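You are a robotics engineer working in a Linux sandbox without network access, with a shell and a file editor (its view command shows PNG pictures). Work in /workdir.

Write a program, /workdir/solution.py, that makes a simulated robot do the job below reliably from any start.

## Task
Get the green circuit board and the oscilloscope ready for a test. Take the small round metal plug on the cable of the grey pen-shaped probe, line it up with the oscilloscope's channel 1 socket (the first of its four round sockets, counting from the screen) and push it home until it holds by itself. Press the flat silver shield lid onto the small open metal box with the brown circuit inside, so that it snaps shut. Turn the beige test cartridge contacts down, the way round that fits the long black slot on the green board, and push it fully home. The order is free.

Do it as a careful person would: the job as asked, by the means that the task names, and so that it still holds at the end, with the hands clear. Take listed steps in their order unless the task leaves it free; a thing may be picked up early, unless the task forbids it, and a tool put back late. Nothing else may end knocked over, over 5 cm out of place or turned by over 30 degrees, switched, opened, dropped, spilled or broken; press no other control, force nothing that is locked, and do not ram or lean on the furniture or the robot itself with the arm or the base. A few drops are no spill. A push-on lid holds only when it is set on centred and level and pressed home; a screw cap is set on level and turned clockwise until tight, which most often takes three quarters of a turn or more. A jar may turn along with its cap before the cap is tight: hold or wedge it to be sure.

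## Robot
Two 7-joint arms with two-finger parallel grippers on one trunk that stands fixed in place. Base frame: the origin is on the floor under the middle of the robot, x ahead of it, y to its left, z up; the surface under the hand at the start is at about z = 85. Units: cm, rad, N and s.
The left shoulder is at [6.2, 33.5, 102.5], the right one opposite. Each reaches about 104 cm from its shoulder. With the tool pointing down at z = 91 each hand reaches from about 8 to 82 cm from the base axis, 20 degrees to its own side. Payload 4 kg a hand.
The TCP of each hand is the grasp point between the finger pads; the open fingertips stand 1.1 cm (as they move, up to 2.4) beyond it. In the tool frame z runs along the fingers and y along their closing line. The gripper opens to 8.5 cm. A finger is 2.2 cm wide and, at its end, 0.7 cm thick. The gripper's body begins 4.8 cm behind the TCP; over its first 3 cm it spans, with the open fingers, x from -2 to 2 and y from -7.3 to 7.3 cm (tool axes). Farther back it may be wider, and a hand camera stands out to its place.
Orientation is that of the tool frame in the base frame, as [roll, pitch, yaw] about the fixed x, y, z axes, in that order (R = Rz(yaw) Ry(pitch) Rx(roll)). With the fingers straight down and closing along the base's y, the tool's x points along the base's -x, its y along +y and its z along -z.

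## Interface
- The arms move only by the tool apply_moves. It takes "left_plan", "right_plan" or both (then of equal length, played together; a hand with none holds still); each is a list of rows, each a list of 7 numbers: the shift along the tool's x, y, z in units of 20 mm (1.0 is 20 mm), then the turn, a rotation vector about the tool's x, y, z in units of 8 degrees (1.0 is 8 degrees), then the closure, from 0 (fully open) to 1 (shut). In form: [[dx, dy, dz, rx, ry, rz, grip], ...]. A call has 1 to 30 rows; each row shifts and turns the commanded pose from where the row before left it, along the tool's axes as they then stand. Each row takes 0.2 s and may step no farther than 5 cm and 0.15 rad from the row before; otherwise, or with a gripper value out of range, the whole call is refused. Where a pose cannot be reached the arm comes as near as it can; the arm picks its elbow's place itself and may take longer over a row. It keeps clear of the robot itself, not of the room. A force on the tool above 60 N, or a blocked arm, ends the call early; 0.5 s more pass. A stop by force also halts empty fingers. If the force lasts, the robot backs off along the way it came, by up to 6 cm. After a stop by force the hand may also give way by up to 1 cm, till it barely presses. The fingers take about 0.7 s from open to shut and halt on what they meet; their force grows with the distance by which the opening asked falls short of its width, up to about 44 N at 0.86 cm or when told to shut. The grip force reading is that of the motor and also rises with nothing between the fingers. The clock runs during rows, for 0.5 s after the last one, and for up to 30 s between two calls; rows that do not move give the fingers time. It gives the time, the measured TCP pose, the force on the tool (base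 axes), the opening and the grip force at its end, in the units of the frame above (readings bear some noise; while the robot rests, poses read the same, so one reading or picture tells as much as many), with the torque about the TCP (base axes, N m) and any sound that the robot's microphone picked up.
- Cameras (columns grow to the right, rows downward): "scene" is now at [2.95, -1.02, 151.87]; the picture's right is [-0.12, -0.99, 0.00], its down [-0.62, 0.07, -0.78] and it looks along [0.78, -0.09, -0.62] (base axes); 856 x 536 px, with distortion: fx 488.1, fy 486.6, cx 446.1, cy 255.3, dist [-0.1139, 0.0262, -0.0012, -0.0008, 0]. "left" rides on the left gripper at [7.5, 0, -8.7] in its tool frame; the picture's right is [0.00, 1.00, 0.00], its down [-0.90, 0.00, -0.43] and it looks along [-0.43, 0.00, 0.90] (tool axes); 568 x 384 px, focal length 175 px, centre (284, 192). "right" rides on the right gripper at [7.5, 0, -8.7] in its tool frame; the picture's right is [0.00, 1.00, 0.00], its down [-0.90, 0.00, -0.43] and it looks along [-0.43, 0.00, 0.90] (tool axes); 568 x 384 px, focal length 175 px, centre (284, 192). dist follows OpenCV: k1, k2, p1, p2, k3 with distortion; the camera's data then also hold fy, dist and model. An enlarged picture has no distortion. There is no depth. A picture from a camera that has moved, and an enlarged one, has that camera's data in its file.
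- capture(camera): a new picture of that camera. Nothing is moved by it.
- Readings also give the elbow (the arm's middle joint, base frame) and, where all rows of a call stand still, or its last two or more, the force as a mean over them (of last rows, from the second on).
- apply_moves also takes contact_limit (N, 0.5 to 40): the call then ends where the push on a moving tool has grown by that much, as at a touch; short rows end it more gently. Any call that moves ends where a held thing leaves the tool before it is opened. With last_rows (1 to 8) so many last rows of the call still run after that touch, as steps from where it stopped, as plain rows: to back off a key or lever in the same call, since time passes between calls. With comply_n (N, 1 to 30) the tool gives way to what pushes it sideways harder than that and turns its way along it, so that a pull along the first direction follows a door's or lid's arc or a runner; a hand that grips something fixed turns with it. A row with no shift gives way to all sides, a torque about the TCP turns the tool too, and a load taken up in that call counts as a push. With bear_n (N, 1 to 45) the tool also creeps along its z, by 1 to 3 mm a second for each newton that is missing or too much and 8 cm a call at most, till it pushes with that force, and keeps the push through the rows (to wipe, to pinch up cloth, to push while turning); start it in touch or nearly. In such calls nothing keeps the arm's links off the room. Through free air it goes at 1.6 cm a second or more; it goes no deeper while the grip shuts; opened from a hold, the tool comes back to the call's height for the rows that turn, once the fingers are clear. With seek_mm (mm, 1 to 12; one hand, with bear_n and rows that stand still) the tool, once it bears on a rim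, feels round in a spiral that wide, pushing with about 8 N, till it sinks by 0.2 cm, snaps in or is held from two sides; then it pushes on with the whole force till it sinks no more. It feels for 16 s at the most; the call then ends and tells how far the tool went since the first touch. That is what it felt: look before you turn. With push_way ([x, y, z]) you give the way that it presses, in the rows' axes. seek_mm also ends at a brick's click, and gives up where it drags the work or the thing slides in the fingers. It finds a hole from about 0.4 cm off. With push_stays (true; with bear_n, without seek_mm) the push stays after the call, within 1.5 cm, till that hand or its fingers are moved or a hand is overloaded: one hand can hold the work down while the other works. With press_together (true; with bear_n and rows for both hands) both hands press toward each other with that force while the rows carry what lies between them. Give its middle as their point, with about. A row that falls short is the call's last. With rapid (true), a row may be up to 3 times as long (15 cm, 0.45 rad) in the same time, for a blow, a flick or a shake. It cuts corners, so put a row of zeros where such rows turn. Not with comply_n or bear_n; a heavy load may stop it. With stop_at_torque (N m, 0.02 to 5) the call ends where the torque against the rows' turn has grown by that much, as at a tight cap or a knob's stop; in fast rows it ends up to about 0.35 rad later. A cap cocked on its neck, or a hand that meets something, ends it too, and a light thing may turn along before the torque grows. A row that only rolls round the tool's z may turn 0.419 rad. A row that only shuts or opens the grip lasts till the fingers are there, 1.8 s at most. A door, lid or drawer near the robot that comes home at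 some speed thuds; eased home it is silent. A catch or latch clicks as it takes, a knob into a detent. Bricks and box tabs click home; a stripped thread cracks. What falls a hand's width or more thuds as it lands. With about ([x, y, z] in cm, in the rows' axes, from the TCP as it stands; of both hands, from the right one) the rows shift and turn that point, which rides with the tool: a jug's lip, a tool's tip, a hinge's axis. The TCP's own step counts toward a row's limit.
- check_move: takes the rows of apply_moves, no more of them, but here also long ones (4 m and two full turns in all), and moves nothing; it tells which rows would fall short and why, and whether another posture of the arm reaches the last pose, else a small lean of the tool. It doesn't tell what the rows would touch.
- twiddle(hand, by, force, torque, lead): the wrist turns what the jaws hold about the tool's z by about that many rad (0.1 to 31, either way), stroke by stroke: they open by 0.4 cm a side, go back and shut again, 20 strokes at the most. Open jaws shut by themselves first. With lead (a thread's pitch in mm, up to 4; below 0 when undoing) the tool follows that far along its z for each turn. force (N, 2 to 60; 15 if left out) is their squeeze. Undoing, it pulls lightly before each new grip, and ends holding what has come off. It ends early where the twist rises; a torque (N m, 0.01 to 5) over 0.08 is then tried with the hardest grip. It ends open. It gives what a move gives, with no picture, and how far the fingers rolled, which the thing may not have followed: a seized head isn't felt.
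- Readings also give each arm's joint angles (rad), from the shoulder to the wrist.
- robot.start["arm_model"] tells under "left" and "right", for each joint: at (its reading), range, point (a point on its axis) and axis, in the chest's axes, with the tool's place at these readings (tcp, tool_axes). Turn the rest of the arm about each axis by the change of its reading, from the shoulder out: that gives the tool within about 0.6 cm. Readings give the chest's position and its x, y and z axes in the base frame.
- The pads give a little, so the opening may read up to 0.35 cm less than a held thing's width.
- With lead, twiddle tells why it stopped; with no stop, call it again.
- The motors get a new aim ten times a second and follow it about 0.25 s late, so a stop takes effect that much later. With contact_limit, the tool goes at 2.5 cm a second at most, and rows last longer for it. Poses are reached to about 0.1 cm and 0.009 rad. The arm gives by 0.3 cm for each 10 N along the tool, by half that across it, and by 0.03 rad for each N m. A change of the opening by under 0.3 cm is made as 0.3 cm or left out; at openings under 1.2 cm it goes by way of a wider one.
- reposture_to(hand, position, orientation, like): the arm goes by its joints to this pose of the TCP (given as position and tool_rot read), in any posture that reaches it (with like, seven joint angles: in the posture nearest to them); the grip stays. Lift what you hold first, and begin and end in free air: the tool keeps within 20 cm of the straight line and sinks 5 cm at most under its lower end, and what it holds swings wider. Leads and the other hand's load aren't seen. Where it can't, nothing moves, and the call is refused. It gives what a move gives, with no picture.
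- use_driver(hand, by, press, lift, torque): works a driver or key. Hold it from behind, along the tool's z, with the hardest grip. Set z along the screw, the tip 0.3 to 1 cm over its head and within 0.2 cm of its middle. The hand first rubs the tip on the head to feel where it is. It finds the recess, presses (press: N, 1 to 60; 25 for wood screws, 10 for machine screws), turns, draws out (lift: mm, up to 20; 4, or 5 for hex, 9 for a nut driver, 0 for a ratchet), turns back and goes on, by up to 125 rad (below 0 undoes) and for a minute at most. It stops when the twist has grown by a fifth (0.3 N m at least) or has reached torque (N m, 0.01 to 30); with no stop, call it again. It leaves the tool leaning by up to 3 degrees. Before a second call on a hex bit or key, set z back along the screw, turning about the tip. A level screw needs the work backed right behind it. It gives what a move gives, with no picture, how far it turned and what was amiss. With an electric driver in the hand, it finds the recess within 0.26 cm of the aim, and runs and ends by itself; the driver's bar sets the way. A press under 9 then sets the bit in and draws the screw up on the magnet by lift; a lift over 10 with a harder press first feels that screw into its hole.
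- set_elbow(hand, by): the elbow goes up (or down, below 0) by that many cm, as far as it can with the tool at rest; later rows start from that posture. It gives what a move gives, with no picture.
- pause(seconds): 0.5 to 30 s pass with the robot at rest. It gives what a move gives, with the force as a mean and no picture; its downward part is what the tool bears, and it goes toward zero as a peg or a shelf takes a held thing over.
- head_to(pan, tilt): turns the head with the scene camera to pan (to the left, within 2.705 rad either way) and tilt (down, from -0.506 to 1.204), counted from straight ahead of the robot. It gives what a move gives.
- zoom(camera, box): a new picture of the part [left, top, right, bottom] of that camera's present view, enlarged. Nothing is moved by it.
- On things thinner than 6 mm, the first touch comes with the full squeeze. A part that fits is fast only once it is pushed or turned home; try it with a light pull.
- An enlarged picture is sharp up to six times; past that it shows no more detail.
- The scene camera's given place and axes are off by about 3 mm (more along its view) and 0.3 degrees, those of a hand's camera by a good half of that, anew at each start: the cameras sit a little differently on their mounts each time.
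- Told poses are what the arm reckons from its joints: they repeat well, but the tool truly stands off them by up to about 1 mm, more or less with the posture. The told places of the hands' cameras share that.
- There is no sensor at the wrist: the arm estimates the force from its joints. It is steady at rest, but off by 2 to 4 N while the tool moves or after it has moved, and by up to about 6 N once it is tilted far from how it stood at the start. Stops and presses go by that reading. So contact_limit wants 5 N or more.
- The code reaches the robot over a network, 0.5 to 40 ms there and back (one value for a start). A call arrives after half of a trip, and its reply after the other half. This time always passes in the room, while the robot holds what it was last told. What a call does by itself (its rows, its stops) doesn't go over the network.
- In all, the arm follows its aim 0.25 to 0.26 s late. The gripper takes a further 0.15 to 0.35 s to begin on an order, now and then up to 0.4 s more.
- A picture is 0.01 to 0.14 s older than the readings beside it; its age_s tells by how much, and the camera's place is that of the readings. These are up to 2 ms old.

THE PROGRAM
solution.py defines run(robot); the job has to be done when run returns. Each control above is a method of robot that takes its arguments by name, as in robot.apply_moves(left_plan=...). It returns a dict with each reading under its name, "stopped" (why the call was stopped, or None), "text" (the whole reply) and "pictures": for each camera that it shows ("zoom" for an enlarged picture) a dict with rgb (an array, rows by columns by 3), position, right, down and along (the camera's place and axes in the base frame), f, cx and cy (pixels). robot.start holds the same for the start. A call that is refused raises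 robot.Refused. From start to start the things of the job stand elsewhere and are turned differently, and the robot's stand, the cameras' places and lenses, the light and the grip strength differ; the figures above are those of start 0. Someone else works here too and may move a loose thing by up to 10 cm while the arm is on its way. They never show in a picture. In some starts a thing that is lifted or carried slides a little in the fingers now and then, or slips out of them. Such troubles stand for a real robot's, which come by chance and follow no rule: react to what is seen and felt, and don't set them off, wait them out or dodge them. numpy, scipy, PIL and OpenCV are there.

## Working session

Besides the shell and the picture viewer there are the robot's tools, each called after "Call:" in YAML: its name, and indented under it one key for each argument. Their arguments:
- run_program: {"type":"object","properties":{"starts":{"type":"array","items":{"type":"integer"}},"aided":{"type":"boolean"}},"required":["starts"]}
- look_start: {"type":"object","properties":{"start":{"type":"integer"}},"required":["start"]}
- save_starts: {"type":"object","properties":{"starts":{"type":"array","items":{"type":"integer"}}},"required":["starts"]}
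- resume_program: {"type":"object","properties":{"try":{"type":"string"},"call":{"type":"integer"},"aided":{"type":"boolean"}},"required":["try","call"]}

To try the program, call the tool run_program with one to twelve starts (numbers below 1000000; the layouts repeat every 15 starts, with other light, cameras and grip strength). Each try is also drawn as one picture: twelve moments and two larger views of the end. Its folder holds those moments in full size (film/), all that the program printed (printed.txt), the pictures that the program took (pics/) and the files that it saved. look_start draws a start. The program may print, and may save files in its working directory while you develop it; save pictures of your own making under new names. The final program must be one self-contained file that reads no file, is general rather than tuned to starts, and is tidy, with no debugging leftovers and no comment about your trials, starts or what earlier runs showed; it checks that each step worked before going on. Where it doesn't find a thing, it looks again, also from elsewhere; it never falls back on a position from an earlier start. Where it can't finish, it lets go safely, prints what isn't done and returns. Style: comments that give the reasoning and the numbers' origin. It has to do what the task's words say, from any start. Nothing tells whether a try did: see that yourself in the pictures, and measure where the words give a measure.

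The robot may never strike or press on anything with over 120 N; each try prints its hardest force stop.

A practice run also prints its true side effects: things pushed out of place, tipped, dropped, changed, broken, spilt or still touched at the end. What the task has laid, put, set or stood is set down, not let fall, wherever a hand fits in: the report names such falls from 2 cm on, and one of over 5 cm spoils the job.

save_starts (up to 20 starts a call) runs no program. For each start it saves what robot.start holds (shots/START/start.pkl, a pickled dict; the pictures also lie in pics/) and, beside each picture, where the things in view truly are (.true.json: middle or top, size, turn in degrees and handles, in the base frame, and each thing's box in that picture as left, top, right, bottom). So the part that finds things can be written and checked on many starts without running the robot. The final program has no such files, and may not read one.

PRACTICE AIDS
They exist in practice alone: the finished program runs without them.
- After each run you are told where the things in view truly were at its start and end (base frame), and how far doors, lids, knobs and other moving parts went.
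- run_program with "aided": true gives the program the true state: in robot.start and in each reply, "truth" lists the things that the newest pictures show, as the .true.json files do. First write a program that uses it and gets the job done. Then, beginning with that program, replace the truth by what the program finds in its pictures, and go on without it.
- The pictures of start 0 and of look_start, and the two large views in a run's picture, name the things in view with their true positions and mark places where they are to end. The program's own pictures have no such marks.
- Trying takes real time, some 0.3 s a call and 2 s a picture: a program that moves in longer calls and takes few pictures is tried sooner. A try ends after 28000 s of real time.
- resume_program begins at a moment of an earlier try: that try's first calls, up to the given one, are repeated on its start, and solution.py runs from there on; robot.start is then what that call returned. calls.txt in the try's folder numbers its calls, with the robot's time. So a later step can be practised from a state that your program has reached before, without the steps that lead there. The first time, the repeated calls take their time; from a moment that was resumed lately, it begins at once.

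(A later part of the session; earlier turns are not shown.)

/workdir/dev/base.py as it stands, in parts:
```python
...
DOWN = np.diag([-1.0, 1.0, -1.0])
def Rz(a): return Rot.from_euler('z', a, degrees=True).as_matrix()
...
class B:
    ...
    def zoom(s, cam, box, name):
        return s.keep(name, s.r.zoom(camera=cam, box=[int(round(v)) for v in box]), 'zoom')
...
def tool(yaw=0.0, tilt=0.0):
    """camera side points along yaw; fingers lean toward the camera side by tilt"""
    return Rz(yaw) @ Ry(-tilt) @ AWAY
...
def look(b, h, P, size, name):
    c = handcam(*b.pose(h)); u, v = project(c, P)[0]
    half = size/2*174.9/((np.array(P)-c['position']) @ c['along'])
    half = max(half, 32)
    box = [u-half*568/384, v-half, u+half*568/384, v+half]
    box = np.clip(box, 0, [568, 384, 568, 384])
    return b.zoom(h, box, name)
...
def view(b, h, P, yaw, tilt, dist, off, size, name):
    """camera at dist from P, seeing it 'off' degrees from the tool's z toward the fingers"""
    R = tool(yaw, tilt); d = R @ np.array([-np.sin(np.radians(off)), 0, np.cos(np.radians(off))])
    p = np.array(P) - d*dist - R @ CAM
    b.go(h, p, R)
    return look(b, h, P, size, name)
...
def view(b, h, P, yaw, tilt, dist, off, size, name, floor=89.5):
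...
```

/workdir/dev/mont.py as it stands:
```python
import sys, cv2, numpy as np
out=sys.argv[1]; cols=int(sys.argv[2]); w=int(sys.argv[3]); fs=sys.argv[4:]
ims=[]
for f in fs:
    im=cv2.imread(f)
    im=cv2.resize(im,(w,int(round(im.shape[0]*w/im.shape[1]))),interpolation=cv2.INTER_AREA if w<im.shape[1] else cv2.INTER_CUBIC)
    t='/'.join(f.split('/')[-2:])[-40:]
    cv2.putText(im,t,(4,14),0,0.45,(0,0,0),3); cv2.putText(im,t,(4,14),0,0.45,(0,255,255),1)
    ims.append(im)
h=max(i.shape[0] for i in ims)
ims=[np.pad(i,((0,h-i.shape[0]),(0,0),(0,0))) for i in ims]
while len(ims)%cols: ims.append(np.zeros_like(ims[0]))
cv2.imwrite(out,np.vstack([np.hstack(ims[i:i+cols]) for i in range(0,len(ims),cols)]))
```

View /workdir/view/m.png

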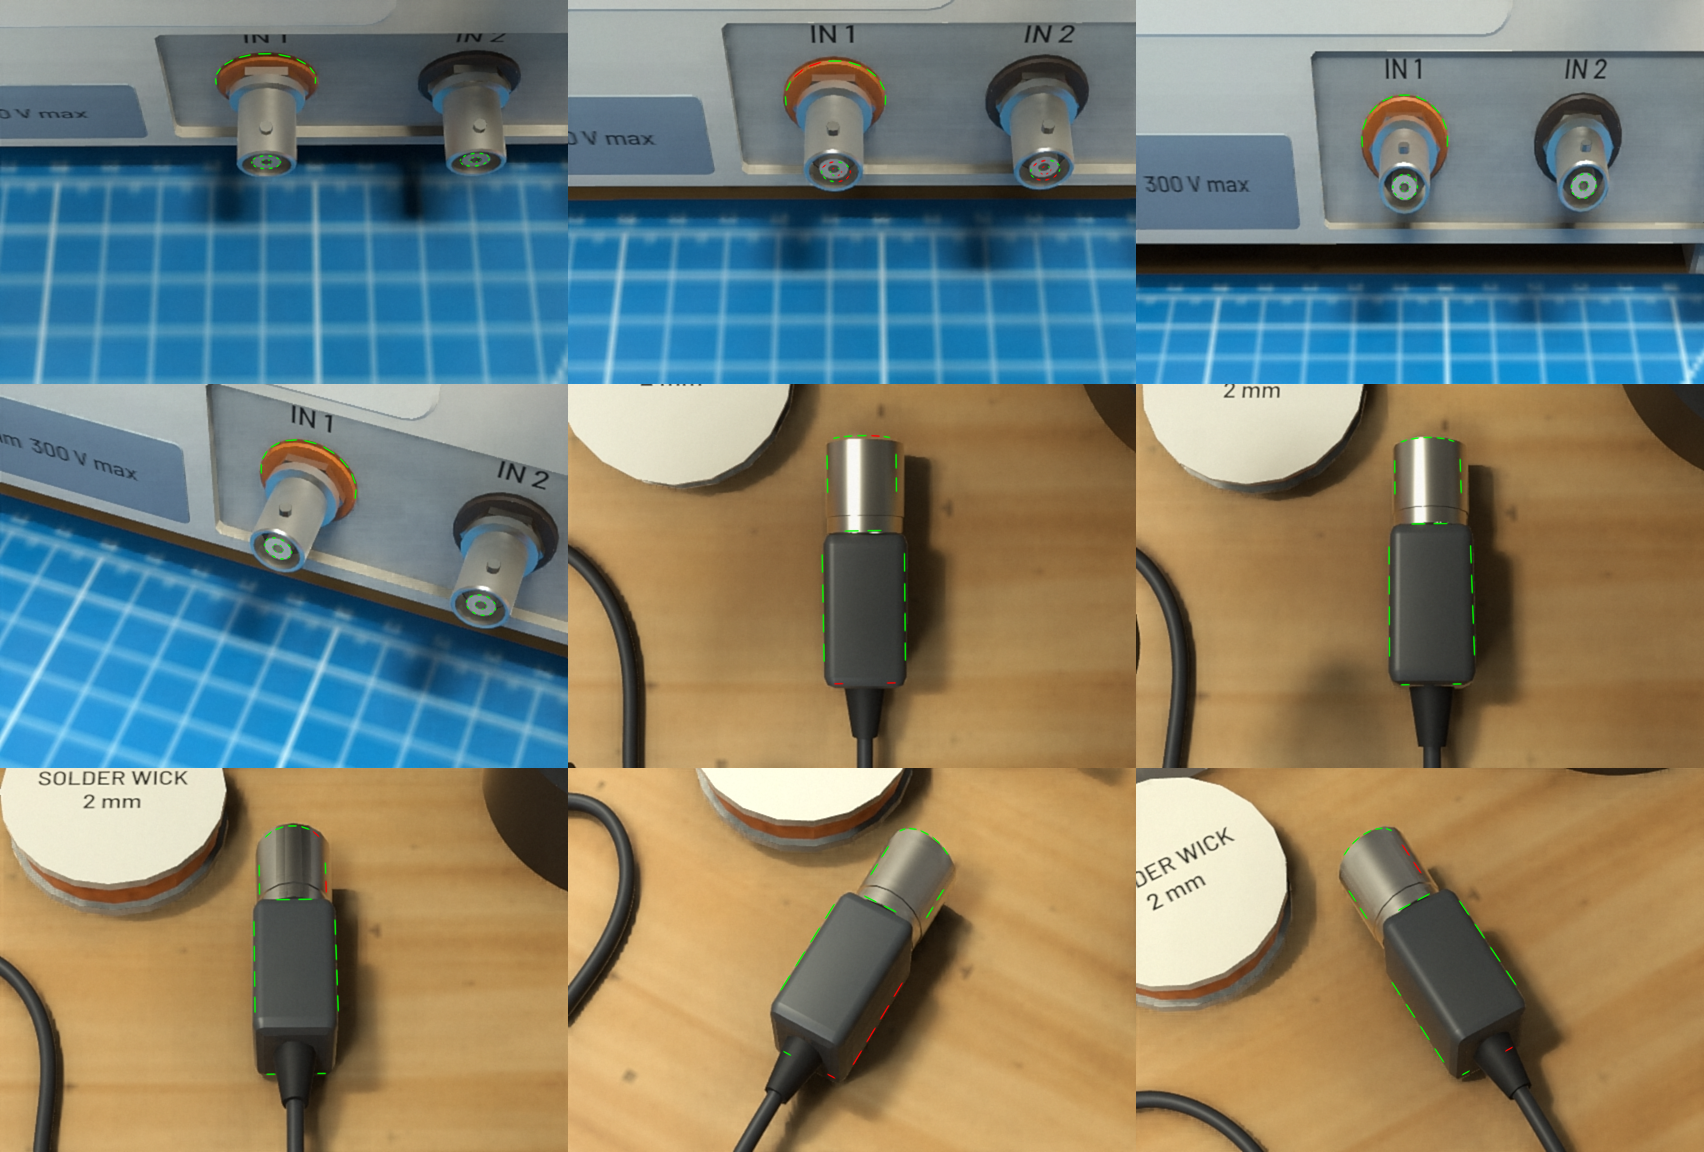

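```bash
cd /workdir
cat >> dev/base.py <<'EOF'
def ext(w):
    return 1.1 + 0.92*5.715*(np.sqrt(1-(0.6587-(8.53-w)/11.43)**2)-0.7524)
def short(rep):
    keep = [l for l in rep['text'].split('\n') if not any(k in l for k in ('_position:', '_tool_rot:', '_wrist_', '_opening:', '_grip_force:', 'joint angles', '_elbow', 'chest', 'head pan', 'joints allow'))]
    return ' | '.join(keep)
BIAS = {'left': np.array([-0.056, -0.096, 0.0]), 'right': np.array([0.05, 0.012, 0.03])}
class B2(B):
    def pose(s, h):
        p, R = B.pose(s, h); return p + BIAS[h], R
    def say(s, h, tag=''):
        p, R = s.pose(h)
        print(f"{tag} {h[0]} p{p} F{s.last[h+'_wrist_force']} T{s.last[h+'_wrist_torque']} o{s.last[h+'_opening']} g{s.last[h+'_grip_force']} {short(s.last)}")
    def go(s, h, p1, R1=None, step=4.0, astep=0.13, grip=None, n=None, still=0, tag='go', **kw):
        if grip is not None: s.grip[h] = grip
        rows = s.rows(h, p1, R1, step, astep, n) + [[0]*6+[float(s.grip[h])]]*still
        for i in range(0, len(rows), 30):
            s.last = s.r.apply_moves(**{h+'_plan': rows[i:i+30]}, **kw)
            if s.last['stopped']: break
        e = np.degrees(Rot.from_matrix(R1 @ s.pose(h)[1].T).as_rotvec()) if R1 is not None else 0
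        s.say(h, f'{tag} err {np.asarray(p1)-s.pose(h)[0]} {e}')
        return s.last
    def exact(s, h, p, R, n=2):
        for i in range(n): s.go(h, p, R, still=1, tag='exact')
    def still(s, h, n, tag='still', **kw):
        s.last = s.r.apply_moves(**{h+'_plan': [[0]*6+[float(s.grip[h])]]*n}, **kw); s.say(h, tag)
    def setgrip(s, h, g):
        s.grip[h] = g; s.still(h, 1, f'grip {g:.3f}')
EOF
cat > dev/e4.py <<'EOF'
def run(robot):
    b = B2(robot); h = 'left'
    b.go(h, [40, 30, 115], DOWN @ Rz(-90)); b.go(h, [52, 42, 100], tool(0, 0))
    b.go(h, [52, 42, 89], tool(0, 0))
    for i in range(3): b.still(h, 1)
    b.exact(h, [52, 42, 89], tool(0, 0))
    for g in (0, 0.15, 0.35, 0.8, 1):
        b.setgrip(h, g); w = b.last['left_opening']
        b.go(h, [52, 42, 85.2+ext(w)-.5], tool(0, 0), step=0.15, contact_limit=5, tag='touch %.2f' % (85.2+ext(w)))
        b.go(h, [52, 42, 88.2], tool(0, 0))
    b.go(h, [52, 42, 95], tool(0, 0), grip=0)
    lid = np.array([72.48, 37.41, 85.2]); R = tool(0, 0)
    b.go(h, lid+[0, 0, 8], R)
    b.exact(h, lid+[0, 0, ext(7.3)+.6], R)
    look(b, h, lid+[0, 0, .4], 9, 'pre')
    b.exact(h, lid+[0, 0, ext(7.3)+.08], R)
    b.setgrip(h, 1-6.6/8.53)
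    look(b, h, lid+[0, 0, .4], 9, 'grip')
    p0 = b.pose(h)[0]
    b.go(h, lid+[0, 0, 8], R, still=2)
    look(b, h, b.pose(h)[0]-[0, 0, 1.2], 9, 'lift')
    box = np.array([64.39, 37.19, 87.39]); R = tool(7.5-90, 0)
    off = Rz(7.5-90) @ (p0-lid)
    b.go(h, box+off+[0, 0, 3], R)
    b.exact(h, box+off+[0, 0, .4], R)
    look(b, h, box, 9, 'over')
    b.go(h, box+off+[0, 0, -.8], R, step=.1, contact_limit=8, tag='down')
    look(b, h, box, 9, 'touch')
    b.still(h, 5, 'bear15', bear_n=15)
    b.still(h, 5, 'bear30', bear_n=30)
    look(b, h, box, 9, 'pressed')
    b.setgrip(h, 0)
    b.go(h, box+[0, 0, 6], R, still=2)
    look(b, h, box, 9, 'after')
    view(b, h, box, -82.5, 35, 15, 0, 9.5, 'after2')
EOF
cat dev/base.py dev/e4.py > solution.py
```

```text
(no output)
```

Call:
run_program:
  starts: [0]

```text
start 0: the program ran to its end; ended at 60 s after 48 calls; force stops 0; side effects: none; picture: runs/005_start0/film.png
truly, at the start (base frame, cm): probe plug middle [71.3, -54.0, 85.7], turned -90.0 degrees; oscilloscope middle [96.7, 7.8, 94.3], turned -90.0 degrees; modulator box middle [64.5, 37.0, 86.4], turned -173.0 degrees; circuit board middle [57.8, 4.2, 86.3], turned -84.0 degrees; scrap tin middle [48.5, -14.0, 87.0], turned -90.0 degrees; reset button middle [48.4, -4.1, 86.7], slid to -0.0 (shut 0.0, open 0.2); board power switch middle [47.0, 10.9, 87.3], slid to 0.0 (shut 0.0, open 0.5)
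truly, at the end (base frame, cm): probe plug middle [71.3, -54.0, 85.7], turned -90.0 degrees; oscilloscope middle [96.7, 7.8, 94.3], turned -90.0 degrees; modulator box middle [64.6, 37.0, 86.4], turned -173.0 degrees; circuit board middle [57.8, 4.2, 86.3], turned -84.0 degrees; supply lead middle [69.7, 54.0, 85.5]; shield lid middle [64.6, 37.3, 87.5], turned -173.0 degrees; meter probe middle [63.1, 66.3, 85.5], turned 0.0 degrees; supply lead plug middle [79.5, 40.1, 86.1], turned 180.0 degrees; output button middle [82.9, 60.2, 92.6], slid to -0.0 (shut 0.0, open 0.2); meter lead middle [56.0, 71.4, 85.4]; power connector middle [64.7, 25.2, 86.2], turned 109.0 degrees; test cartridge middle [87.1, 49.0, 85.9], turned -90.0 degrees; voltage dial middle [82.2, 65.4, 92.8], turned to 0.0 degrees (shut 0.0, open 270.0); grid mat middle [68.0, 24.5, 85.1], turned -90.0 degrees; meter lead plug middle [59.8, 76.9, 88.9], turned -90.0 degrees; wire middle [60.9, 19.7, 85.6]
truly, parts that move: reset button slides from 0 (shut) to 2 (open) mm: -0 at the start, -0 to -0 on the way, -0 at the end; board power switch slides from 0 (shut) to 5 (open) mm: 0 at the start, 0 to 0 on the way, 0 at the end; output button slides from 0 (shut) to 2 (open) mm: -0 at the start, -0 to -0 on the way, -0 at the end; oscilloscope power button slides from 0 (shut) to 2 (open) mm: -0 at the start, -0 to -0 on the way, -0 at the end; channel switch slides from 0 (shut) to 4 (open) mm: 0 at the start, 0 to 0 on the way, 0 at the end; voltage dial turns from 0 (shut) to 270 (open) degrees: 0 at the start, 0 to 0 on the way, 0 at the end
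o8.53 g0.1 time: 38.9
exact err [-0.044  0.036  0.061] [0.321 0.114 0.115] l p[72.524 37.374 87.27 ] F[-2.2, 0.1, 0.8] T[-0.02, -0.19, 0.0] o8.53 g0.0 time: 39.8
exact err [ 0.046  0.036 -0.039] [-0.091 -0.172  0.   ] l p[72.434 37.374 86.85 ] F[-1.6, -0.2, 1.0] T[0.03, -0.36, 0.02] o8.53 g0.0 time: 40.7
exact err [-0.064 -0.084 -0.009] [-0.091 -0.172  0.   ] l p[72.544 37.494 86.82 ] F[-0.2, -0.7, 0.9] T[0.19, -0.18, -0.09] o8.53 g0.1 time: 41.6
grip 0.226 l p[72.564 37.454 86.88 ] F[-0.9, -0.4, 4.1] T[-0.11, -0.14, -0.09] o7.35 g33.6 time: 42.8 | left_mean force: [-0.6, -0.56, 2.24] | right_mean force: [-0.63, 0.13, -1.02]
go err [ 0.066 -0.024  0.05 ] [0.034 0.401 0.   ] l p[72.414 37.434 93.15 ] F[0.2, 0.6, 1.5] T[-0.15, -0.09, 0.0] o7.35 g26.7 time: 44.6 | left_mean force: [-0.25, 0.6, 1.28] | right_mean force: [-1.4, 0.15, -1.23]
go err [0.041 0.028 0.05 ] [ 0.004 -0.034 -0.166] l p[64.404 37.084 92.02 ] F[-0.2, 0.5, 0.3] T[-0.02, -0.09, -0.13] o7.35 g25.6 time: 47.6
exact err [-0.029  0.058 -0.01 ] [ 0.012 -0.09  -0.166] l p[64.474 37.054 89.48 ] F[-1.7, 1.5, 0.9] T[-0.2, -0.12, -0.02] o7.35 g27.0 time: 48.5
exact err [-0.019 -0.072  0.   ] [ 0.012 -0.091  0.292] l p[64.464 37.184 89.47 ] F[-1.2, 1.2, 1.2] T[-0.38, -0.33, -0.09] o7.35 g26.1 time: 49.4
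down err [ 0.001 -0.002 -0.74 ] [-0.182  0.068  0.178] l p[64.444 37.114 89.01 ] F[-1.1, 0.7, 2.5] T[-0.16, -0.09, -0.09] o7.35 g26.7 time: 52.5 | stopped in row 12 (left hand): the force on the tool changed by as much as was asked; the commanded pose now lies on the row's line, as far along as the tool got
bear15 l p[64.484 37.134 88.97 ] F[-5.9, 0.4, 15.4] T[-0.17, -0.01, -0.06] o7.35 g26.7 time: 54.0 | left_mean force: [-4.87, 0.37, 12.37] | right_mean force: [-0.96, -0.39, -1.45]
bear30 l p[64.474 37.154 88.88 ] F[-9.7, -0.5, 29.7] T[-0.05, 0.42, -0.05] o7.35 g27.3 time: 55.5 | left_mean force: [-8.83, -0.48, 26.43] | right_mean force: [-0.99, -0.4, -1.46] | heard: snap
grip 0.000 l p[64.524 37.134 88.88 ] F[-0.1, -0.2, 2.0] T[-0.1, 0.12, -0.06] o8.53 g0.1 time: 57.5 | left_mean force: [-0.29, -0.07, 2.25] | right_mean force: [-0.91, 0.25, -0.51]
go err [0.016 0.026 1.9  ] [-0.239  0.06  -0.28 ] l p[64.374 37.164 91.49 ] F[-1.1, 1.3, 1.0] T[-0.22, -0.16, 0.01] o8.53 g0.0 time: 58.9 | left_mean force: [-1.37, 0.83, 1.26] | right_mean force: [-0.76, -0.54, -0.34]
go err [-0.01   0.14  -0.004] [0.517 0.086 0.279] l p[62.864 48.714 91.12 ] F[-0.6, -1.2, 0.7] T[-0.02, 0.07, -0.15] o8.53 g0.1 time: 60.4
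```

```bash
cd /workdir; R=$(ls -d runs/* | tail -1); cat $R/printed.txt | cut -c1-330; python3 dev/mont.py view/m.png 4 500 $R/x_pre.png $R/x_grip.png $R/x_lift.png $R/x_over.png $R/x_touch.png $R/x_pressed.png $R/x_after.png $R/x_after2.png
```

```text
go err [ 0.036 -0.074  0.05 ] [-0.115  0.034 -0.217] l p[ 39.964  30.074 114.95 ] F[-0.8, -0.9, -0.7] T[-0.04, -0.17, 0.1] o8.53 g0.0 time: 3.2
go err [-0.084  0.106  0.02 ] [ 0.206 -0.172 -0.115] l p[52.084 41.894 99.98 ] F[-1.1, 0.7, 0.8] T[-0.24, -0.21, -0.03] o8.53 g0.1 time: 6.4
go err [-0.034  0.056  0.01 ] [-0.32   0.     0.115] l p[52.034 41.944 88.99 ] F[-0.4, 1.1, 0.5] T[-0.16, -0.02, 0.05] o8.53 g0.0 time: 7.5
still l p[52.014 41.944 89.02 ] F[0.8, 1.7, 0.6] T[-0.12, 0.12, -0.06] o8.53 g0.1 time: 8.2 | left_mean force: [0.74, 1.73, 0.63] | right_mean force: [-0.41, -0.99, -1.76]
still l p[52.024 41.944 89.03 ] F[0.8, 1.6, 0.7] T[-0.11, 0.1, -0.07] o8.53 g0.0 time: 8.9 | left_mean force: [0.84, 1.65, 0.62] | right_mean force: [-0.42, -0.98, -1.77]
still l p[52.014 41.944 89.02 ] F[0.7, 1.7, 0.7] T[-0.12, 0.11, -0.05] o8.53 g0.0 time: 9.6 | left_mean force: [0.83, 1.65, 0.6] | right_mean force: [-0.41, -1.0, -1.75]
exact err [-0.044 -0.044  0.02 ] [ 0.206 -0.     0.115] l p[52.044 42.044 88.98 ] F[-0.4, 0.7, 1.2] T[-0.29, -0.24, -0.11] o8.53 g0.0 time: 10.6
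exact err [ 0.056 -0.024  0.01 ] [0.206 0.114 0.115] l p[51.944 42.024 88.99 ] F[-1.8, 0.8, 1.7] T[-0.11, -0.23, -0.13] o8.53 g0.1 time: 11.5
grip 0.000 l p[51.944 42.024 88.97 ] F[-1.8, 0.8, 1.8] T[-0.11, -0.22, -0.11] o8.53 g0.1 time: 12.2 | left_mean force: [-1.8, 0.81, 1.69] | right_mean force: [-0.88, -1.08, -1.6]
touch 86.30 err [ 0.076 -0.064 -0.53 ] [-0.092  0.114 -0.287] l p[51.924 42.064 86.33 ] F[-0.1, 0.5, 2.3] T[-0.17, -0.08, 0.15] o8.53 g0.6 time: 17.2 | stopped in row 22 (left hand): the force on the tool changed by as much as was asked; the commanded pose now lies on the row's line, as far along as the tool got
go err [-0.014  0.066 -0.02 ] [-0.091  0.115  0.286] l p[52.014 41.934 88.22 ] F[-0.7, 0.2, 0.8] T[-0.18, -0.08, -0.33] o8.53 g0.0 time: 18.0
grip 0.150 l p[52.014 41.934 88.22 ] F[-0.5, 0.4, 0.8] T[-0.23, -0.06, -0.35] o7.25 g0.3 time: 19.1 | left_mean force: [-0.53, 0.31, 0.81] | right_mean force: [-1.01, -0.93, -1.21]
touch 86.75 err [-0.004  0.086 -0.564] [0.034 0.115 0.287] l p[52.004 41.914 86.81 ] F[-1.1, 0.8, 2.0] T[-0.14, -0.09, 0.04] o7.25 g0.1 time: 22.1 | stopped in row 12 (left hand): the force on the tool changed by as much as was asked; the commanded pose now lies on the row's line, as far along as the tool got
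go err [-0.044 -0.024 -0.03 ] [-0.09  -0.401 -0.229] l p[52.044 42.024 88.23 ] F[-1.3, 0.9, -1.5] T[-0.3, -0.32, -0.21] o7.25 g0.2 time: 22.8
grip 0.350 l p[52.054 42.034 88.23 ] F[-1.2, 0.8, -1.6] T[-0.3, -0.31, -0.2] o5.53 g0.1 time: 23.9 | left_mean force: [-1.27, 0.8, -1.53] | right_mean force: [-1.66, -0.46, -1.47]
touch 87.17 err [ 0.006 -0.074 -0.559] [ 0.034  0.    -0.229] l p[51.994 42.074 87.23 ] F[-0.2, 0.4, 1.4] T[-0.11, -0.1, 0.11] o5.53 g0.0 time: 26.3 | stopped in row 9 (left hand): the force on the tool changed by as much as was asked; the commanded pose now lies on the row's line, as far along as the tool got
go err [-0.034  0.086  0.   ] [-0.091  0.114 -0.229] l p[52.034 41.914 88.2  ] F[-0.3, 0.0, 1.1] T[-0.12, -0.06, -0.25] o5.53 g0.1 time: 27.0
grip 0.800 l p[52.044 41.914 88.2  ] F[-0.4, -0.2, 1.1] T[-0.1, -0.09, -0.23] o1.73 g0.1 time: 28.3 | left_mean force: [-0.28, -0.07, 1.0] | right_mean force: [-1.03, 0.19, -1.08]
touch 87.59 err [ 0.026  0.006 -0.589] [-0.091  0.     0.286] l p[51.974 41.994 87.68 ] F[1.1, -0.4, 2.5] T[-0.02, 0.09, 0.1] o1.73 g0.0 time: 30.3 | stopped in row 7 (left hand): the force on the tool changed by as much as was asked; the commanded pose now lies on the row's line, as far along as the tool got
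go err [-0.044  0.036  0.   ] [ 0.023  0.    -0.229] l p[52.044 41.964 88.2  ] F[-1.8, 0.4, -0.6] T[-0.15, -0.25, -0.33] o1.73 g0.0 time: 31.0
grip 1.000 l p[52.044 41.964 88.2  ] F[-1.9, 0.6, -0.6] T[-0.17, -0.28, -0.33] o0.0 g31.3 time: 32.1 | left_mean force: [-1.84, 0.52, -0.55] | right_mean force: [-0.87, 0.12, -0.81]
touch 87.58 err [ 0.006 -0.004 -0.548] [ 0.023  0.    -0.229] l p[51.994 42.004 87.63 ] F[-0.8, 1.1, 3.0] T[-0.17, -0.09, 0.06] o0.0 g33.8 time: 33.8 | stopped in row 6 (left hand): the force on the tool changed by as much as was asked; the commanded pose now lies on the row's line, as far along as the tool got
go err [ 0.016 -0.004  0.01 ] [ 0.034 -0.     0.286] l p[51.984 42.004 88.19 ] F[-1.5, 0.6, -1.0] T[-0.13, -0.18, -0.17] o0.0 g31.1 time: 34.6
go err [-0.024 -0.034 -0.06 ] [-0.206  0.172 -0.   ] l p[52.024 42.034 95.06 ] F[-0.6, -1.4, 0.4] T[0.11, -0.21, -0.1] o8.53 g0.0 time: 36.0
go err [0.016 0.056 0.15 ] [ 0.206 -0.401 -0.001] l p[72.464 37.354 93.05 ] F[-2.1, 0.2, 0.9] T[-0.16, -0.39, -0.01] o8.53 g0.1 time: 37.7
exact err [-0.014 -0.034 -0.049] [-0.206  0.229  0.057] l p[72.494 37.444 87.38 ] F[-0.5, 0.5, 0.8] T[-0.1, -0.12, -0.1] o8.53 g0.1 time: 38.9
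exact err [-0.044  0.036  0.061] [0.321 0.114 0.115] l p[72.524 37.374 87.27 ] F[-2.2, 0.1, 0.8] T[-0.02, -0.19, 0.0] o8.53 g0.0 time: 39.8
exact err [ 0.046  0.036 -0.039] [-0.091 -0.172  0.   ] l p[72.434 37.374 86.85 ] F[-1.6, -0.2, 1.0] T[0.03, -0.36, 0.02] o8.53 g0.0 time: 40.7
exact err [-0.064 -0.084 -0.009] [-0.091 -0.172  0.   ] l p[72.544 37.494 86.82 ] F[-0.2, -0.7, 0.9] T[0.19, -0.18, -0.09] o8.53 g0.1 time: 41.6
grip 0.226 l p[72.564 37.454 86.88 ] F[-0.9, -0.4, 4.1] T[-0.11, -0.14, -0.09] o7.35 g33.6 time: 42.8 | left_mean force: [-0.6, -0.56, 2.24] | right_mean force: [-0.63, 0.13, -1.02]
go err [ 0.066 -0.024  0.05 ] [0.034 0.401 0.   ] l p[72.414 37.434 93.15 ] F[0.2, 0.6, 1.5] T[-0.15, -0.09, 0.0] o7.35 g26.7 time: 44.6 | left_mean force: [-0.25, 0.6, 1.28] | right_mean force: [-1.4, 0.15, -1.23]
go err [0.041 0.028 0.05 ] [ 0.004 -0.034 -0.166] l p[64.404 37.084 92.02 ] F[-0.2, 0.5, 0.3] T[-0.02, -0.09, -0.13] o7.35 g25.6 time: 47.6
exact err [-0.029  0.058 -0.01 ] [ 0.012 -0.09  -0.166] l p[64.474 37.054 89.48 ] F[-1.7, 1.5, 0.9] T[-0.2, -0.12, -0.02] o7.35 g27.0 time: 48.5
exact err [-0.019 -0.072  0.   ] [ 0.012 -0.091  0.292] l p[64.464 37.184 89.47 ] F[-1.2, 1.2, 1.2] T[-0.38, -0.33, -0.09] o7.35 g26.1 time: 49.4
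down err [ 0.001 -0.002 -0.74 ] [-0.182  0.068  0.178] l p[64.444 37.114 89.01 ] F[-1.1, 0.7, 2.5] T[-0.16, -0.09, -0.09] o7.35 g26.7 time: 52.5 | stopped in row 12 (left hand): the force on the tool changed by as much as was asked; the commanded pose now lies on the row's line, as far along as the tool got
bear15 l p[64.484 37.134 88.97 ] F[-5.9, 0.4, 15.4] T[-0.17, -0.01, -0.06] o7.35 g26.7 time: 54.0 | left_mean force: [-4.87, 0.37, 12.37] | right_mean force: [-0.96, -0.39, -1.45]
bear30 l p[64.474 37.154 88.88 ] F[-9.7, -0.5, 29.7] T[-0.05, 0.42, -0.05] o7.35 g27.3 time: 55.5 | left_mean force: [-8.83, -0.48, 26.43] | right_mean force: [-0.99, -0.4, -1.46] | heard: snap
grip 0.000 l p[64.524 37.134 88.88 ] F[-0.1, -0.2, 2.0] T[-0.1, 0.12, -0.06] o8.53 g0.1 time: 57.5 | left_mean force: [-0.29, -0.07, 2.25] | right_mean force: [-0.91, 0.25, -0.51]
go err [0.016 0.026 1.9  ] [-0.239  0.06  -0.28 ] l p[64.374 37.164 91.49 ] F[-1.1, 1.3, 1.0] T[-0.22, -0.16, 0.01] o8.53 g0.0 time: 58.9 | left_mean force: [-1.37, 0.83, 1.26] | right_mean force: [-0.76, -0.54, -0.34]
go err [-0.01   0.14  -0.004] [0.517 0.086 0.279] l p[62.864 48.714 91.12 ] F[-0.6, -1.2, 0.7] T[-0.02, 0.07, -0.15] o8.53 g0.1 time: 60.4
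```

View /workdir/view/m.png

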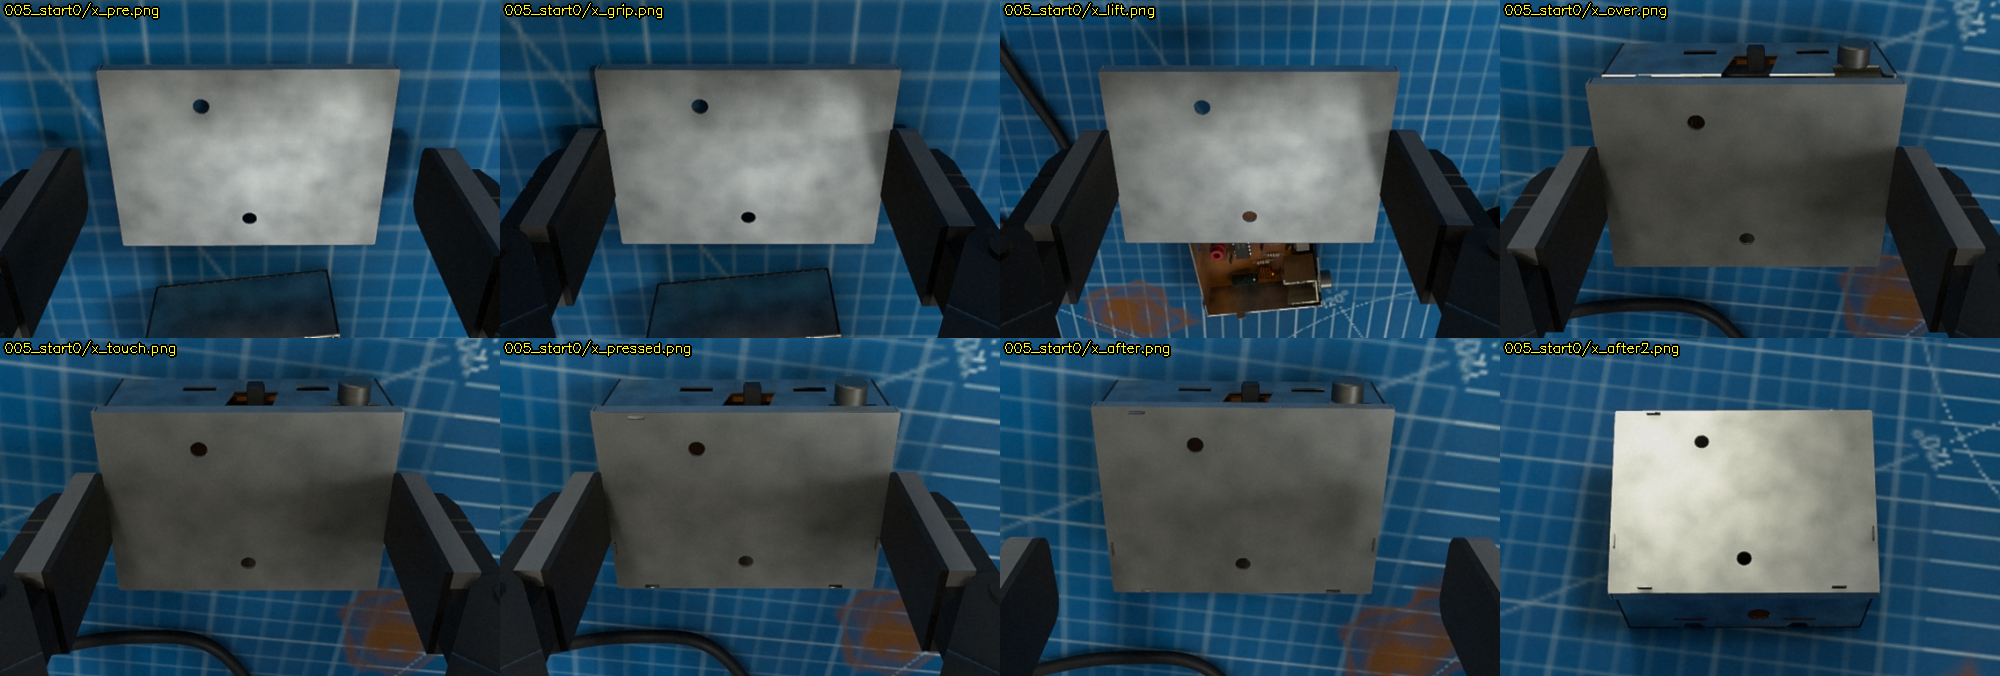

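```bash
cd /workdir
cat >> dev/base.py <<'EOF'
class B3(B2):
    """tracks the commanded pose"""
    def __init__(s, robot):
        B2.__init__(s, robot); s.cmd = {h: s.pose(h) for h in ('left', 'right')}
    def rows(s, h, p1, R1, step=4.0, astep=0.13, n=None, grip=None):
        meas = s.pose; s.pose = lambda hh: s.cmd[hh]
        try: return B.rows(s, h, p1, R1, step, astep, n, grip)
        finally: del s.pose
    def go(s, h, p1, R1=None, **kw):
        p0, R0 = s.cmd[h]; p1 = np.array(p1, float)
        if R1 is None: R1 = R0
        B2.go(s, h, p1, R1, **kw)
        if not s.last['stopped']: s.cmd[h] = (p1, R1)
        elif "row's line" in s.last['stopped']:
            d = (p1-p0)/np.linalg.norm(p1-p0); s.cmd[h] = (p0+d*((s.pose(h)[0]-p0) @ d), R1)
        else: s.cmd[h] = s.pose(h)
        return s.last
def scene(b, P, half, name):
    P = np.array(P, float); d = P-[0, 0, 152]
    b.last = b.r.head_to(pan=float(np.arctan2(d[1], d[0])), tilt=float(np.arctan2(-d[2], np.hypot(*d[:2]))))
    return b.zoom('scene', [428-half, 268-half*.626, 428+half, 268+half*.626], name)
EOF
cat > dev/e5.py <<'EOF'
def run(robot):
    b = B3(robot); h = 'right'
    b.go('left', [35, 35, 118], DOWN)
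    b.go(h, [40, -30, 115], DOWN @ Rz(90)); b.go(h, [60, -50, 100], tool(0, 30))
    R = tool(0, 45); plug = np.array([70.66, -54.02, 85.75]); off = np.array([-.93, 0, 1.92])
    b.go(h, plug+off+[0, 0, 4], R, grip=1-3.2/8.53, still=1)
    b.go(h, plug+off, R, step=1, still=2)
    look(b, h, plug+[.5, 0, 0], 6, 'pre')
    b.setgrip(h, 1)
    p0 = b.pose(h)[0]
    look(b, h, plug+[.5, 0, 0], 6, 'grip')
    b.go(h, plug+off+[0, 0, 5], R, step=1.5, still=1)
    look(b, h, b.pose(h)[0]-off+[.5, 0, 0], 6, 'lift')
    b.go(h, [56, -48, 103], R, step=2)
    scene(b, [65, -30, 90], 250, 's1')
    b.go(h, [52, -20, 103], R, step=2)
    scene(b, [65, -30, 90], 250, 's2')
    b.go(h, [60, 5, 100], R, step=2)
    scene(b, [65, -30, 90], 250, 's3')
    sock = np.array([89.95, 5.87, 88.42]); tip = plug+[3, 0, 0]-p0
    b.go(h, sock-tip+[-6, 0, 2], R, step=2, still=2)
    look(b, h, sock-[0, 0, 0], 10, 'far')
    b.go(h, sock-tip+[-.6, 0, 0], R, step=1, still=2)
    look(b, h, sock-[1, 0, 0], 7, 'near')
    b.go(h, sock-tip+[2.5, 0, 0], R, step=.1, contact_limit=6, tag='push6')
    look(b, h, sock-[1, 0, 0], 7, 'touch')
    for lim in (12, 20, 30):
        b.go(h, sock-tip+[2.8, 0, 0], R, step=.1, contact_limit=lim, tag='push%d' % lim)
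        if 'heard' in b.last['text']: break
    look(b, h, sock-[1, 0, 0], 7, 'pushed')
    b.go(h, b.cmd[h][0]-[.3, 0, 0], R, step=.1, still=2, tag='pull')
    b.go(h, b.cmd[h][0]+[.3, 0, 0], R, step=.1, still=2, tag='back')
    b.setgrip(h, 1-3.5/8.53)
    b.go(h, b.cmd[h][0]+[-4, 0, 4], R, step=1, still=2)
    look(b, h, sock-[1, 0, 0], 7, 'after')
    b.go(h, [45, -10, 115], R); b.go(h, [25, -50, 120], tool(0, 0))
    scene(b, [70, -20, 88], 200, 's4')
EOF
cat dev/base.py dev/e5.py > solution.py
```

```text
(no output)
```

Call:
run_program:
  starts: [0]

```text
start 0: the program ran to its end; ended at 61 s after 38 calls; force stops 0; side effects: none; picture: runs/006_start0/film.png
truly, at the start (base frame, cm): probe plug middle [71.3, -54.0, 85.7], turned -90.0 degrees; oscilloscope middle [96.7, 7.8, 94.3], turned -90.0 degrees; modulator box middle [64.5, 37.0, 86.4], turned -173.0 degrees; circuit board middle [57.8, 4.2, 86.3], turned -84.0 degrees; scrap tin middle [48.5, -14.0, 87.0], turned -90.0 degrees; reset button middle [48.4, -4.1, 86.7], slid to -0.0 (shut 0.0, open 0.2); board power switch middle [47.0, 10.9, 87.3], slid to 0.0 (shut 0.0, open 0.5)
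truly, at the end (base frame, cm): probe plug middle [89.6, 5.4, 86.1], turned -100.0 degrees; oscilloscope middle [98.9, 8.1, 94.3], turned -87.0 degrees; modulator box middle [64.5, 37.0, 86.4], turned -173.0 degrees; circuit board middle [57.8, 4.2, 86.3], turned -84.0 degrees; new carbon filter middle [34.0, -63.8, 85.6], turned 0.0 degrees; board power switch middle [47.0, 10.9, 87.3], slid to 0.0 (shut 0.0, open 0.5); pulled capacitor middle [56.0, 19.9, 85.5], turned -56.0 degrees; pulled capacitor middle [57.8, 22.3, 85.5], turned -127.0 degrees; pulled capacitor middle [54.6, 16.8, 85.5], turned 105.0 degrees; pulled capacitor middle [57.1, 17.3, 85.5], turned 129.0 degrees; pulled capacitor middle [59.8, 19.8, 85.5], turned -178.0 degrees; wire middle [60.9, 19.7, 85.6]; power connector middle [64.7, 25.2, 86.2], turned 109.0 degrees; wire middle [61.0, 18.7, 85.6]; pulled capacitor middle [60.0, 17.5, 85.5], turned -148.0 degrees; wire middle [61.2, 18.9, 85.4]
truly, parts that move: reset button slides from 0 (shut) to 2 (open) mm: -0 at the start, -0 to -0 on the way, -0 at the end; board power switch slides from 0 (shut) to 5 (open) mm: 0 at the start, 0 to 0 on the way, 0 at the end; volts knob turns from 0 (shut) to 270 (open) degrees: 0 at the start, 0 to 0 on the way, 0 at the end; timebase knob turns from 0 (shut) to 270 (open) degrees: 0 at the start, 0 to 0 on the way, 0 at the end; auto button slides from 0 (shut) to 2 (open) mm: -0 at the start, -0 to -0 on the way, -0 at the end; trigger level knob turns from 0 (shut) to 270 (open) degrees: 135 at the start, 135 to 135 on the way, 135 at the end; run stop button slides from 0 (shut) to 2 (open) mm: -0 at the start, -0 to -0 on the way, -0 at the end; oscilloscope power button slides from 0 (shut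) to 2 (open) mm: -0 at the start, -0 to -0 on the way, -0 at the end
.21 ] F[-2.4, 1.4, -1.4] T[-0.29, -0.39, -0.23] o1.48 g43.9 time: 33.7 | left_mean force: [-0.23, -0.01, 0.08] | right_mean force: [-2.06, 1.48, -1.81]
go err [ 0.02 -0.12  0.21] [ 0.227 -0.022 -0.06 ] r p[85.43   5.952 90.16 ] F[-1.7, 0.2, -2.7] T[-0.02, -0.44, -0.08] o1.48 g43.9 time: 35.9 | left_mean force: [-0.48, -0.46, -0.25] | right_mean force: [-1.88, 0.97, -2.62]
push6 err [ 2.49 -0.21  0.19] [ 0.228 -0.423 -0.061] r p[86.06   6.042 90.18 ] F[-1.9, 0.5, -2.1] T[-0.15, -0.41, -0.01] o1.48 g44.1 time: 38.6 | stopped in row 11 (right hand): the force on the tool changed by as much as was asked; the commanded pose now lies on the row's line, as far along as the tool got
push12 err [ 2.8  -0.19  0.18] [ 0.016 -0.08   0.188] r p[86.05   6.022 90.19 ] F[-3.7, 0.4, -1.9] T[-0.14, -0.47, -0.02] o1.48 g44.4 time: 40.5 | stopped in row 7 (right hand): the force on the tool changed by as much as was asked; the commanded pose now lies on the row's line, as far along as the tool got
push20 err [ 0.43 -0.31  0.08] [-0.065 -0.309 -0.064] r p[88.42   6.142 90.29 ] F[-11.2, 0.1, 0.8] T[-0.3, -0.34, -0.3] o1.48 g43.7 time: 46.6
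push30 err [ 0.43 -0.31  0.08] [-0.065 -0.309 -0.064] r p[88.42   6.142 90.29 ] F[-11.0, 0.0, 0.5] T[-0.28, -0.31, -0.28] o1.48 g44.1 time: 47.3 | left_mean force: [-1.88, 1.39, 0.32] | right_mean force: [-10.96, 0.0, 0.48]
pull err [ 0.14 -0.3   0.1 ] [-0.146 -0.138 -0.26 ] r p[88.41   6.132 90.27 ] F[-5.4, 1.6, -1.6] T[-0.26, -0.43, -0.28] o1.48 g43.2 time: 48.9 | left_mean force: [-1.86, 1.4, 0.34] | right_mean force: [-5.28, 1.56, -1.62]
back err [ 0.43 -0.31  0.08] [-0.064 -0.367 -0.179] r p[88.42   6.142 90.29 ] F[-10.3, -0.3, -0.9] T[-0.23, -0.4, -0.26] o1.48 g43.3 time: 50.4 | left_mean force: [-1.88, 1.4, 0.35] | right_mean force: [-10.25, -0.31, -0.79]
grip 0.590 r p[88.42   6.102 90.33 ] F[-2.8, 0.8, -2.5] T[-0.23, -0.63, -0.23] o3.48 g0.0 time: 51.9 | left_mean force: [-2.15, 1.62, -0.19] | right_mean force: [-3.0, 0.84, -2.47]
go err [-0.03 -0.1   0.14] [ 0.146 -0.022 -0.141] r p[84.88   5.932 94.23 ] F[-2.5, 1.7, -1.6] T[-0.14, -0.61, -0.27] o3.48 g0.0 time: 54.0 | left_mean force: [-1.66, 1.57, 0.62] | right_mean force: [-2.21, 1.47, -1.42]
go err [-0.07  -0.072  0.11 ] [ 0.064  0.092 -0.107] r p[ 45.07   -9.928 114.89 ] F[-1.7, 2.2, -2.0] T[-0.25, -0.55, -0.17] o3.48 g0.1 time: 57.2
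go err [-0.13  -0.152  0.14 ] [-0.206 -0.    -0.172] r p[ 25.13  -49.848 119.86 ] F[-1.4, 0.0, -0.3] T[-0.11, -0.15, -0.08] o3.48 g0.0 time: 60.1
```

```bash
cd /workdir; R=$(ls -d runs/* | tail -1); sed -e 's/| left_mean.*| right_mean/| rm/' $R/printed.txt | cut -c1-260 | head -14; python3 dev/mont.py view/m.png 4 500 $R/x_{pre,grip,lift,far,near,touch,pushed,after,s1,s2,s3,s4}.png
```

```text
go err [ 0.086 -0.014  0.06 ] [ 0.091 -0.115  0.091] l p[ 34.914  35.014 117.94 ] F[-0.1, -1.5, 0.2] T[0.14, -0.33, -0.21] o8.53 g0.1 time: 2.7
go err [-0.04   0.038  0.06 ] [-0.    -0.206  0.103] r p[ 40.04  -30.038 114.94 ] F[-1.1, -0.6, -0.9] T[0.03, -0.28, -0.12] o8.53 g0.0 time: 5.8
go err [-0.05  -0.122  0.   ] [ 0.079 -0.091 -0.241] r p[ 60.05  -49.878 100.   ] F[-2.4, 1.4, -2.1] T[-0.39, -0.42, -0.19] o8.53 g0.1 time: 9.7
go err [-0.07   0.028 -0.01 ] [ 0.226  0.035 -0.174] r p[ 69.8   -54.048  91.68 ] F[-2.2, 1.6, -0.8] T[-0.33, -0.35, -0.1] o3.2 g0.1 time: 12.1
go err [-0.02   0.048 -0.01 ] [ 0.226  0.035 -0.174] r p[ 69.75  -54.068  87.68 ] F[-3.1, 0.5, -2.2] T[-0.14, -0.56, -0.09] o3.2 g0.1 time: 13.8 | rm force: [-2.91, 0.54, -2.24]
grip 1.000 r p[ 69.76  -54.058  87.7  ] F[-2.5, 1.0, -1.2] T[-0.18, -0.45, -0.13] o1.52 g44.1 time: 15.2 | rm force: [-2.85, 0.76, -1.69]
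go err [-0.08  -0.002  0.05 ] [ 0.226  0.035 -0.174] r p[ 69.81  -54.018  92.62 ] F[-1.4, 0.0, -2.1] T[-0.24, -0.38, 0.02] o1.48 g43.6 time: 16.7
go err [-0.03  -0.042  0.02 ] [ 0.226  0.035 -0.06 ] r p[ 56.03  -47.958 102.98 ] F[-2.5, 1.8, -1.8] T[-0.44, -0.52, -0.29] o1.48 g43.6 time: 19.3
go err [ 0.04  -0.032  0.05 ] [ 0.267 -0.022 -0.134] r p[ 51.96  -19.968 102.95 ] F[-1.4, 0.9, -2.7] T[-0.21, -0.53, -0.16] o1.48 g43.4 time: 25.1
go err [ 0.06  -0.142  0.19 ] [ 0.146 -0.022 -0.141] r p[59.94   5.142 99.81 ] F[-2.4, 1.3, -2.3] T[-0.4, -0.59, -0.23] o1.48 g43.5 time: 29.5
go err [-0.02 -0.11  0.16] [ 0.146 -0.022 -0.141] r p[80.07   5.942 92.21 ] F[-2.4, 1.4, -1.4] T[-0.29, -0.39, -0.23] o1.48 g43.9 time: 33.7 | rm force: [-2.06, 1.48, -1.81]
go err [ 0.02 -0.12  0.21] [ 0.227 -0.022 -0.06 ] r p[85.43   5.952 90.16 ] F[-1.7, 0.2, -2.7] T[-0.02, -0.44, -0.08] o1.48 g43.9 time: 35.9 | rm force: [-1.88, 0.97, -2.62]
push6 err [ 2.49 -0.21  0.19] [ 0.228 -0.423 -0.061] r p[86.06   6.042 90.18 ] F[-1.9, 0.5, -2.1] T[-0.15, -0.41, -0.01] o1.48 g44.1 time: 38.6 | stopped in row 11 (right hand): the force on the tool changed by as much as was asked; the commanded pose now lies
push12 err [ 2.8  -0.19  0.18] [ 0.016 -0.08   0.188] r p[86.05   6.022 90.19 ] F[-3.7, 0.4, -1.9] T[-0.14, -0.47, -0.02] o1.48 g44.4 time: 40.5 | stopped in row 7 (right hand): the force on the tool changed by as much as was asked; the commanded pose now lies
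```

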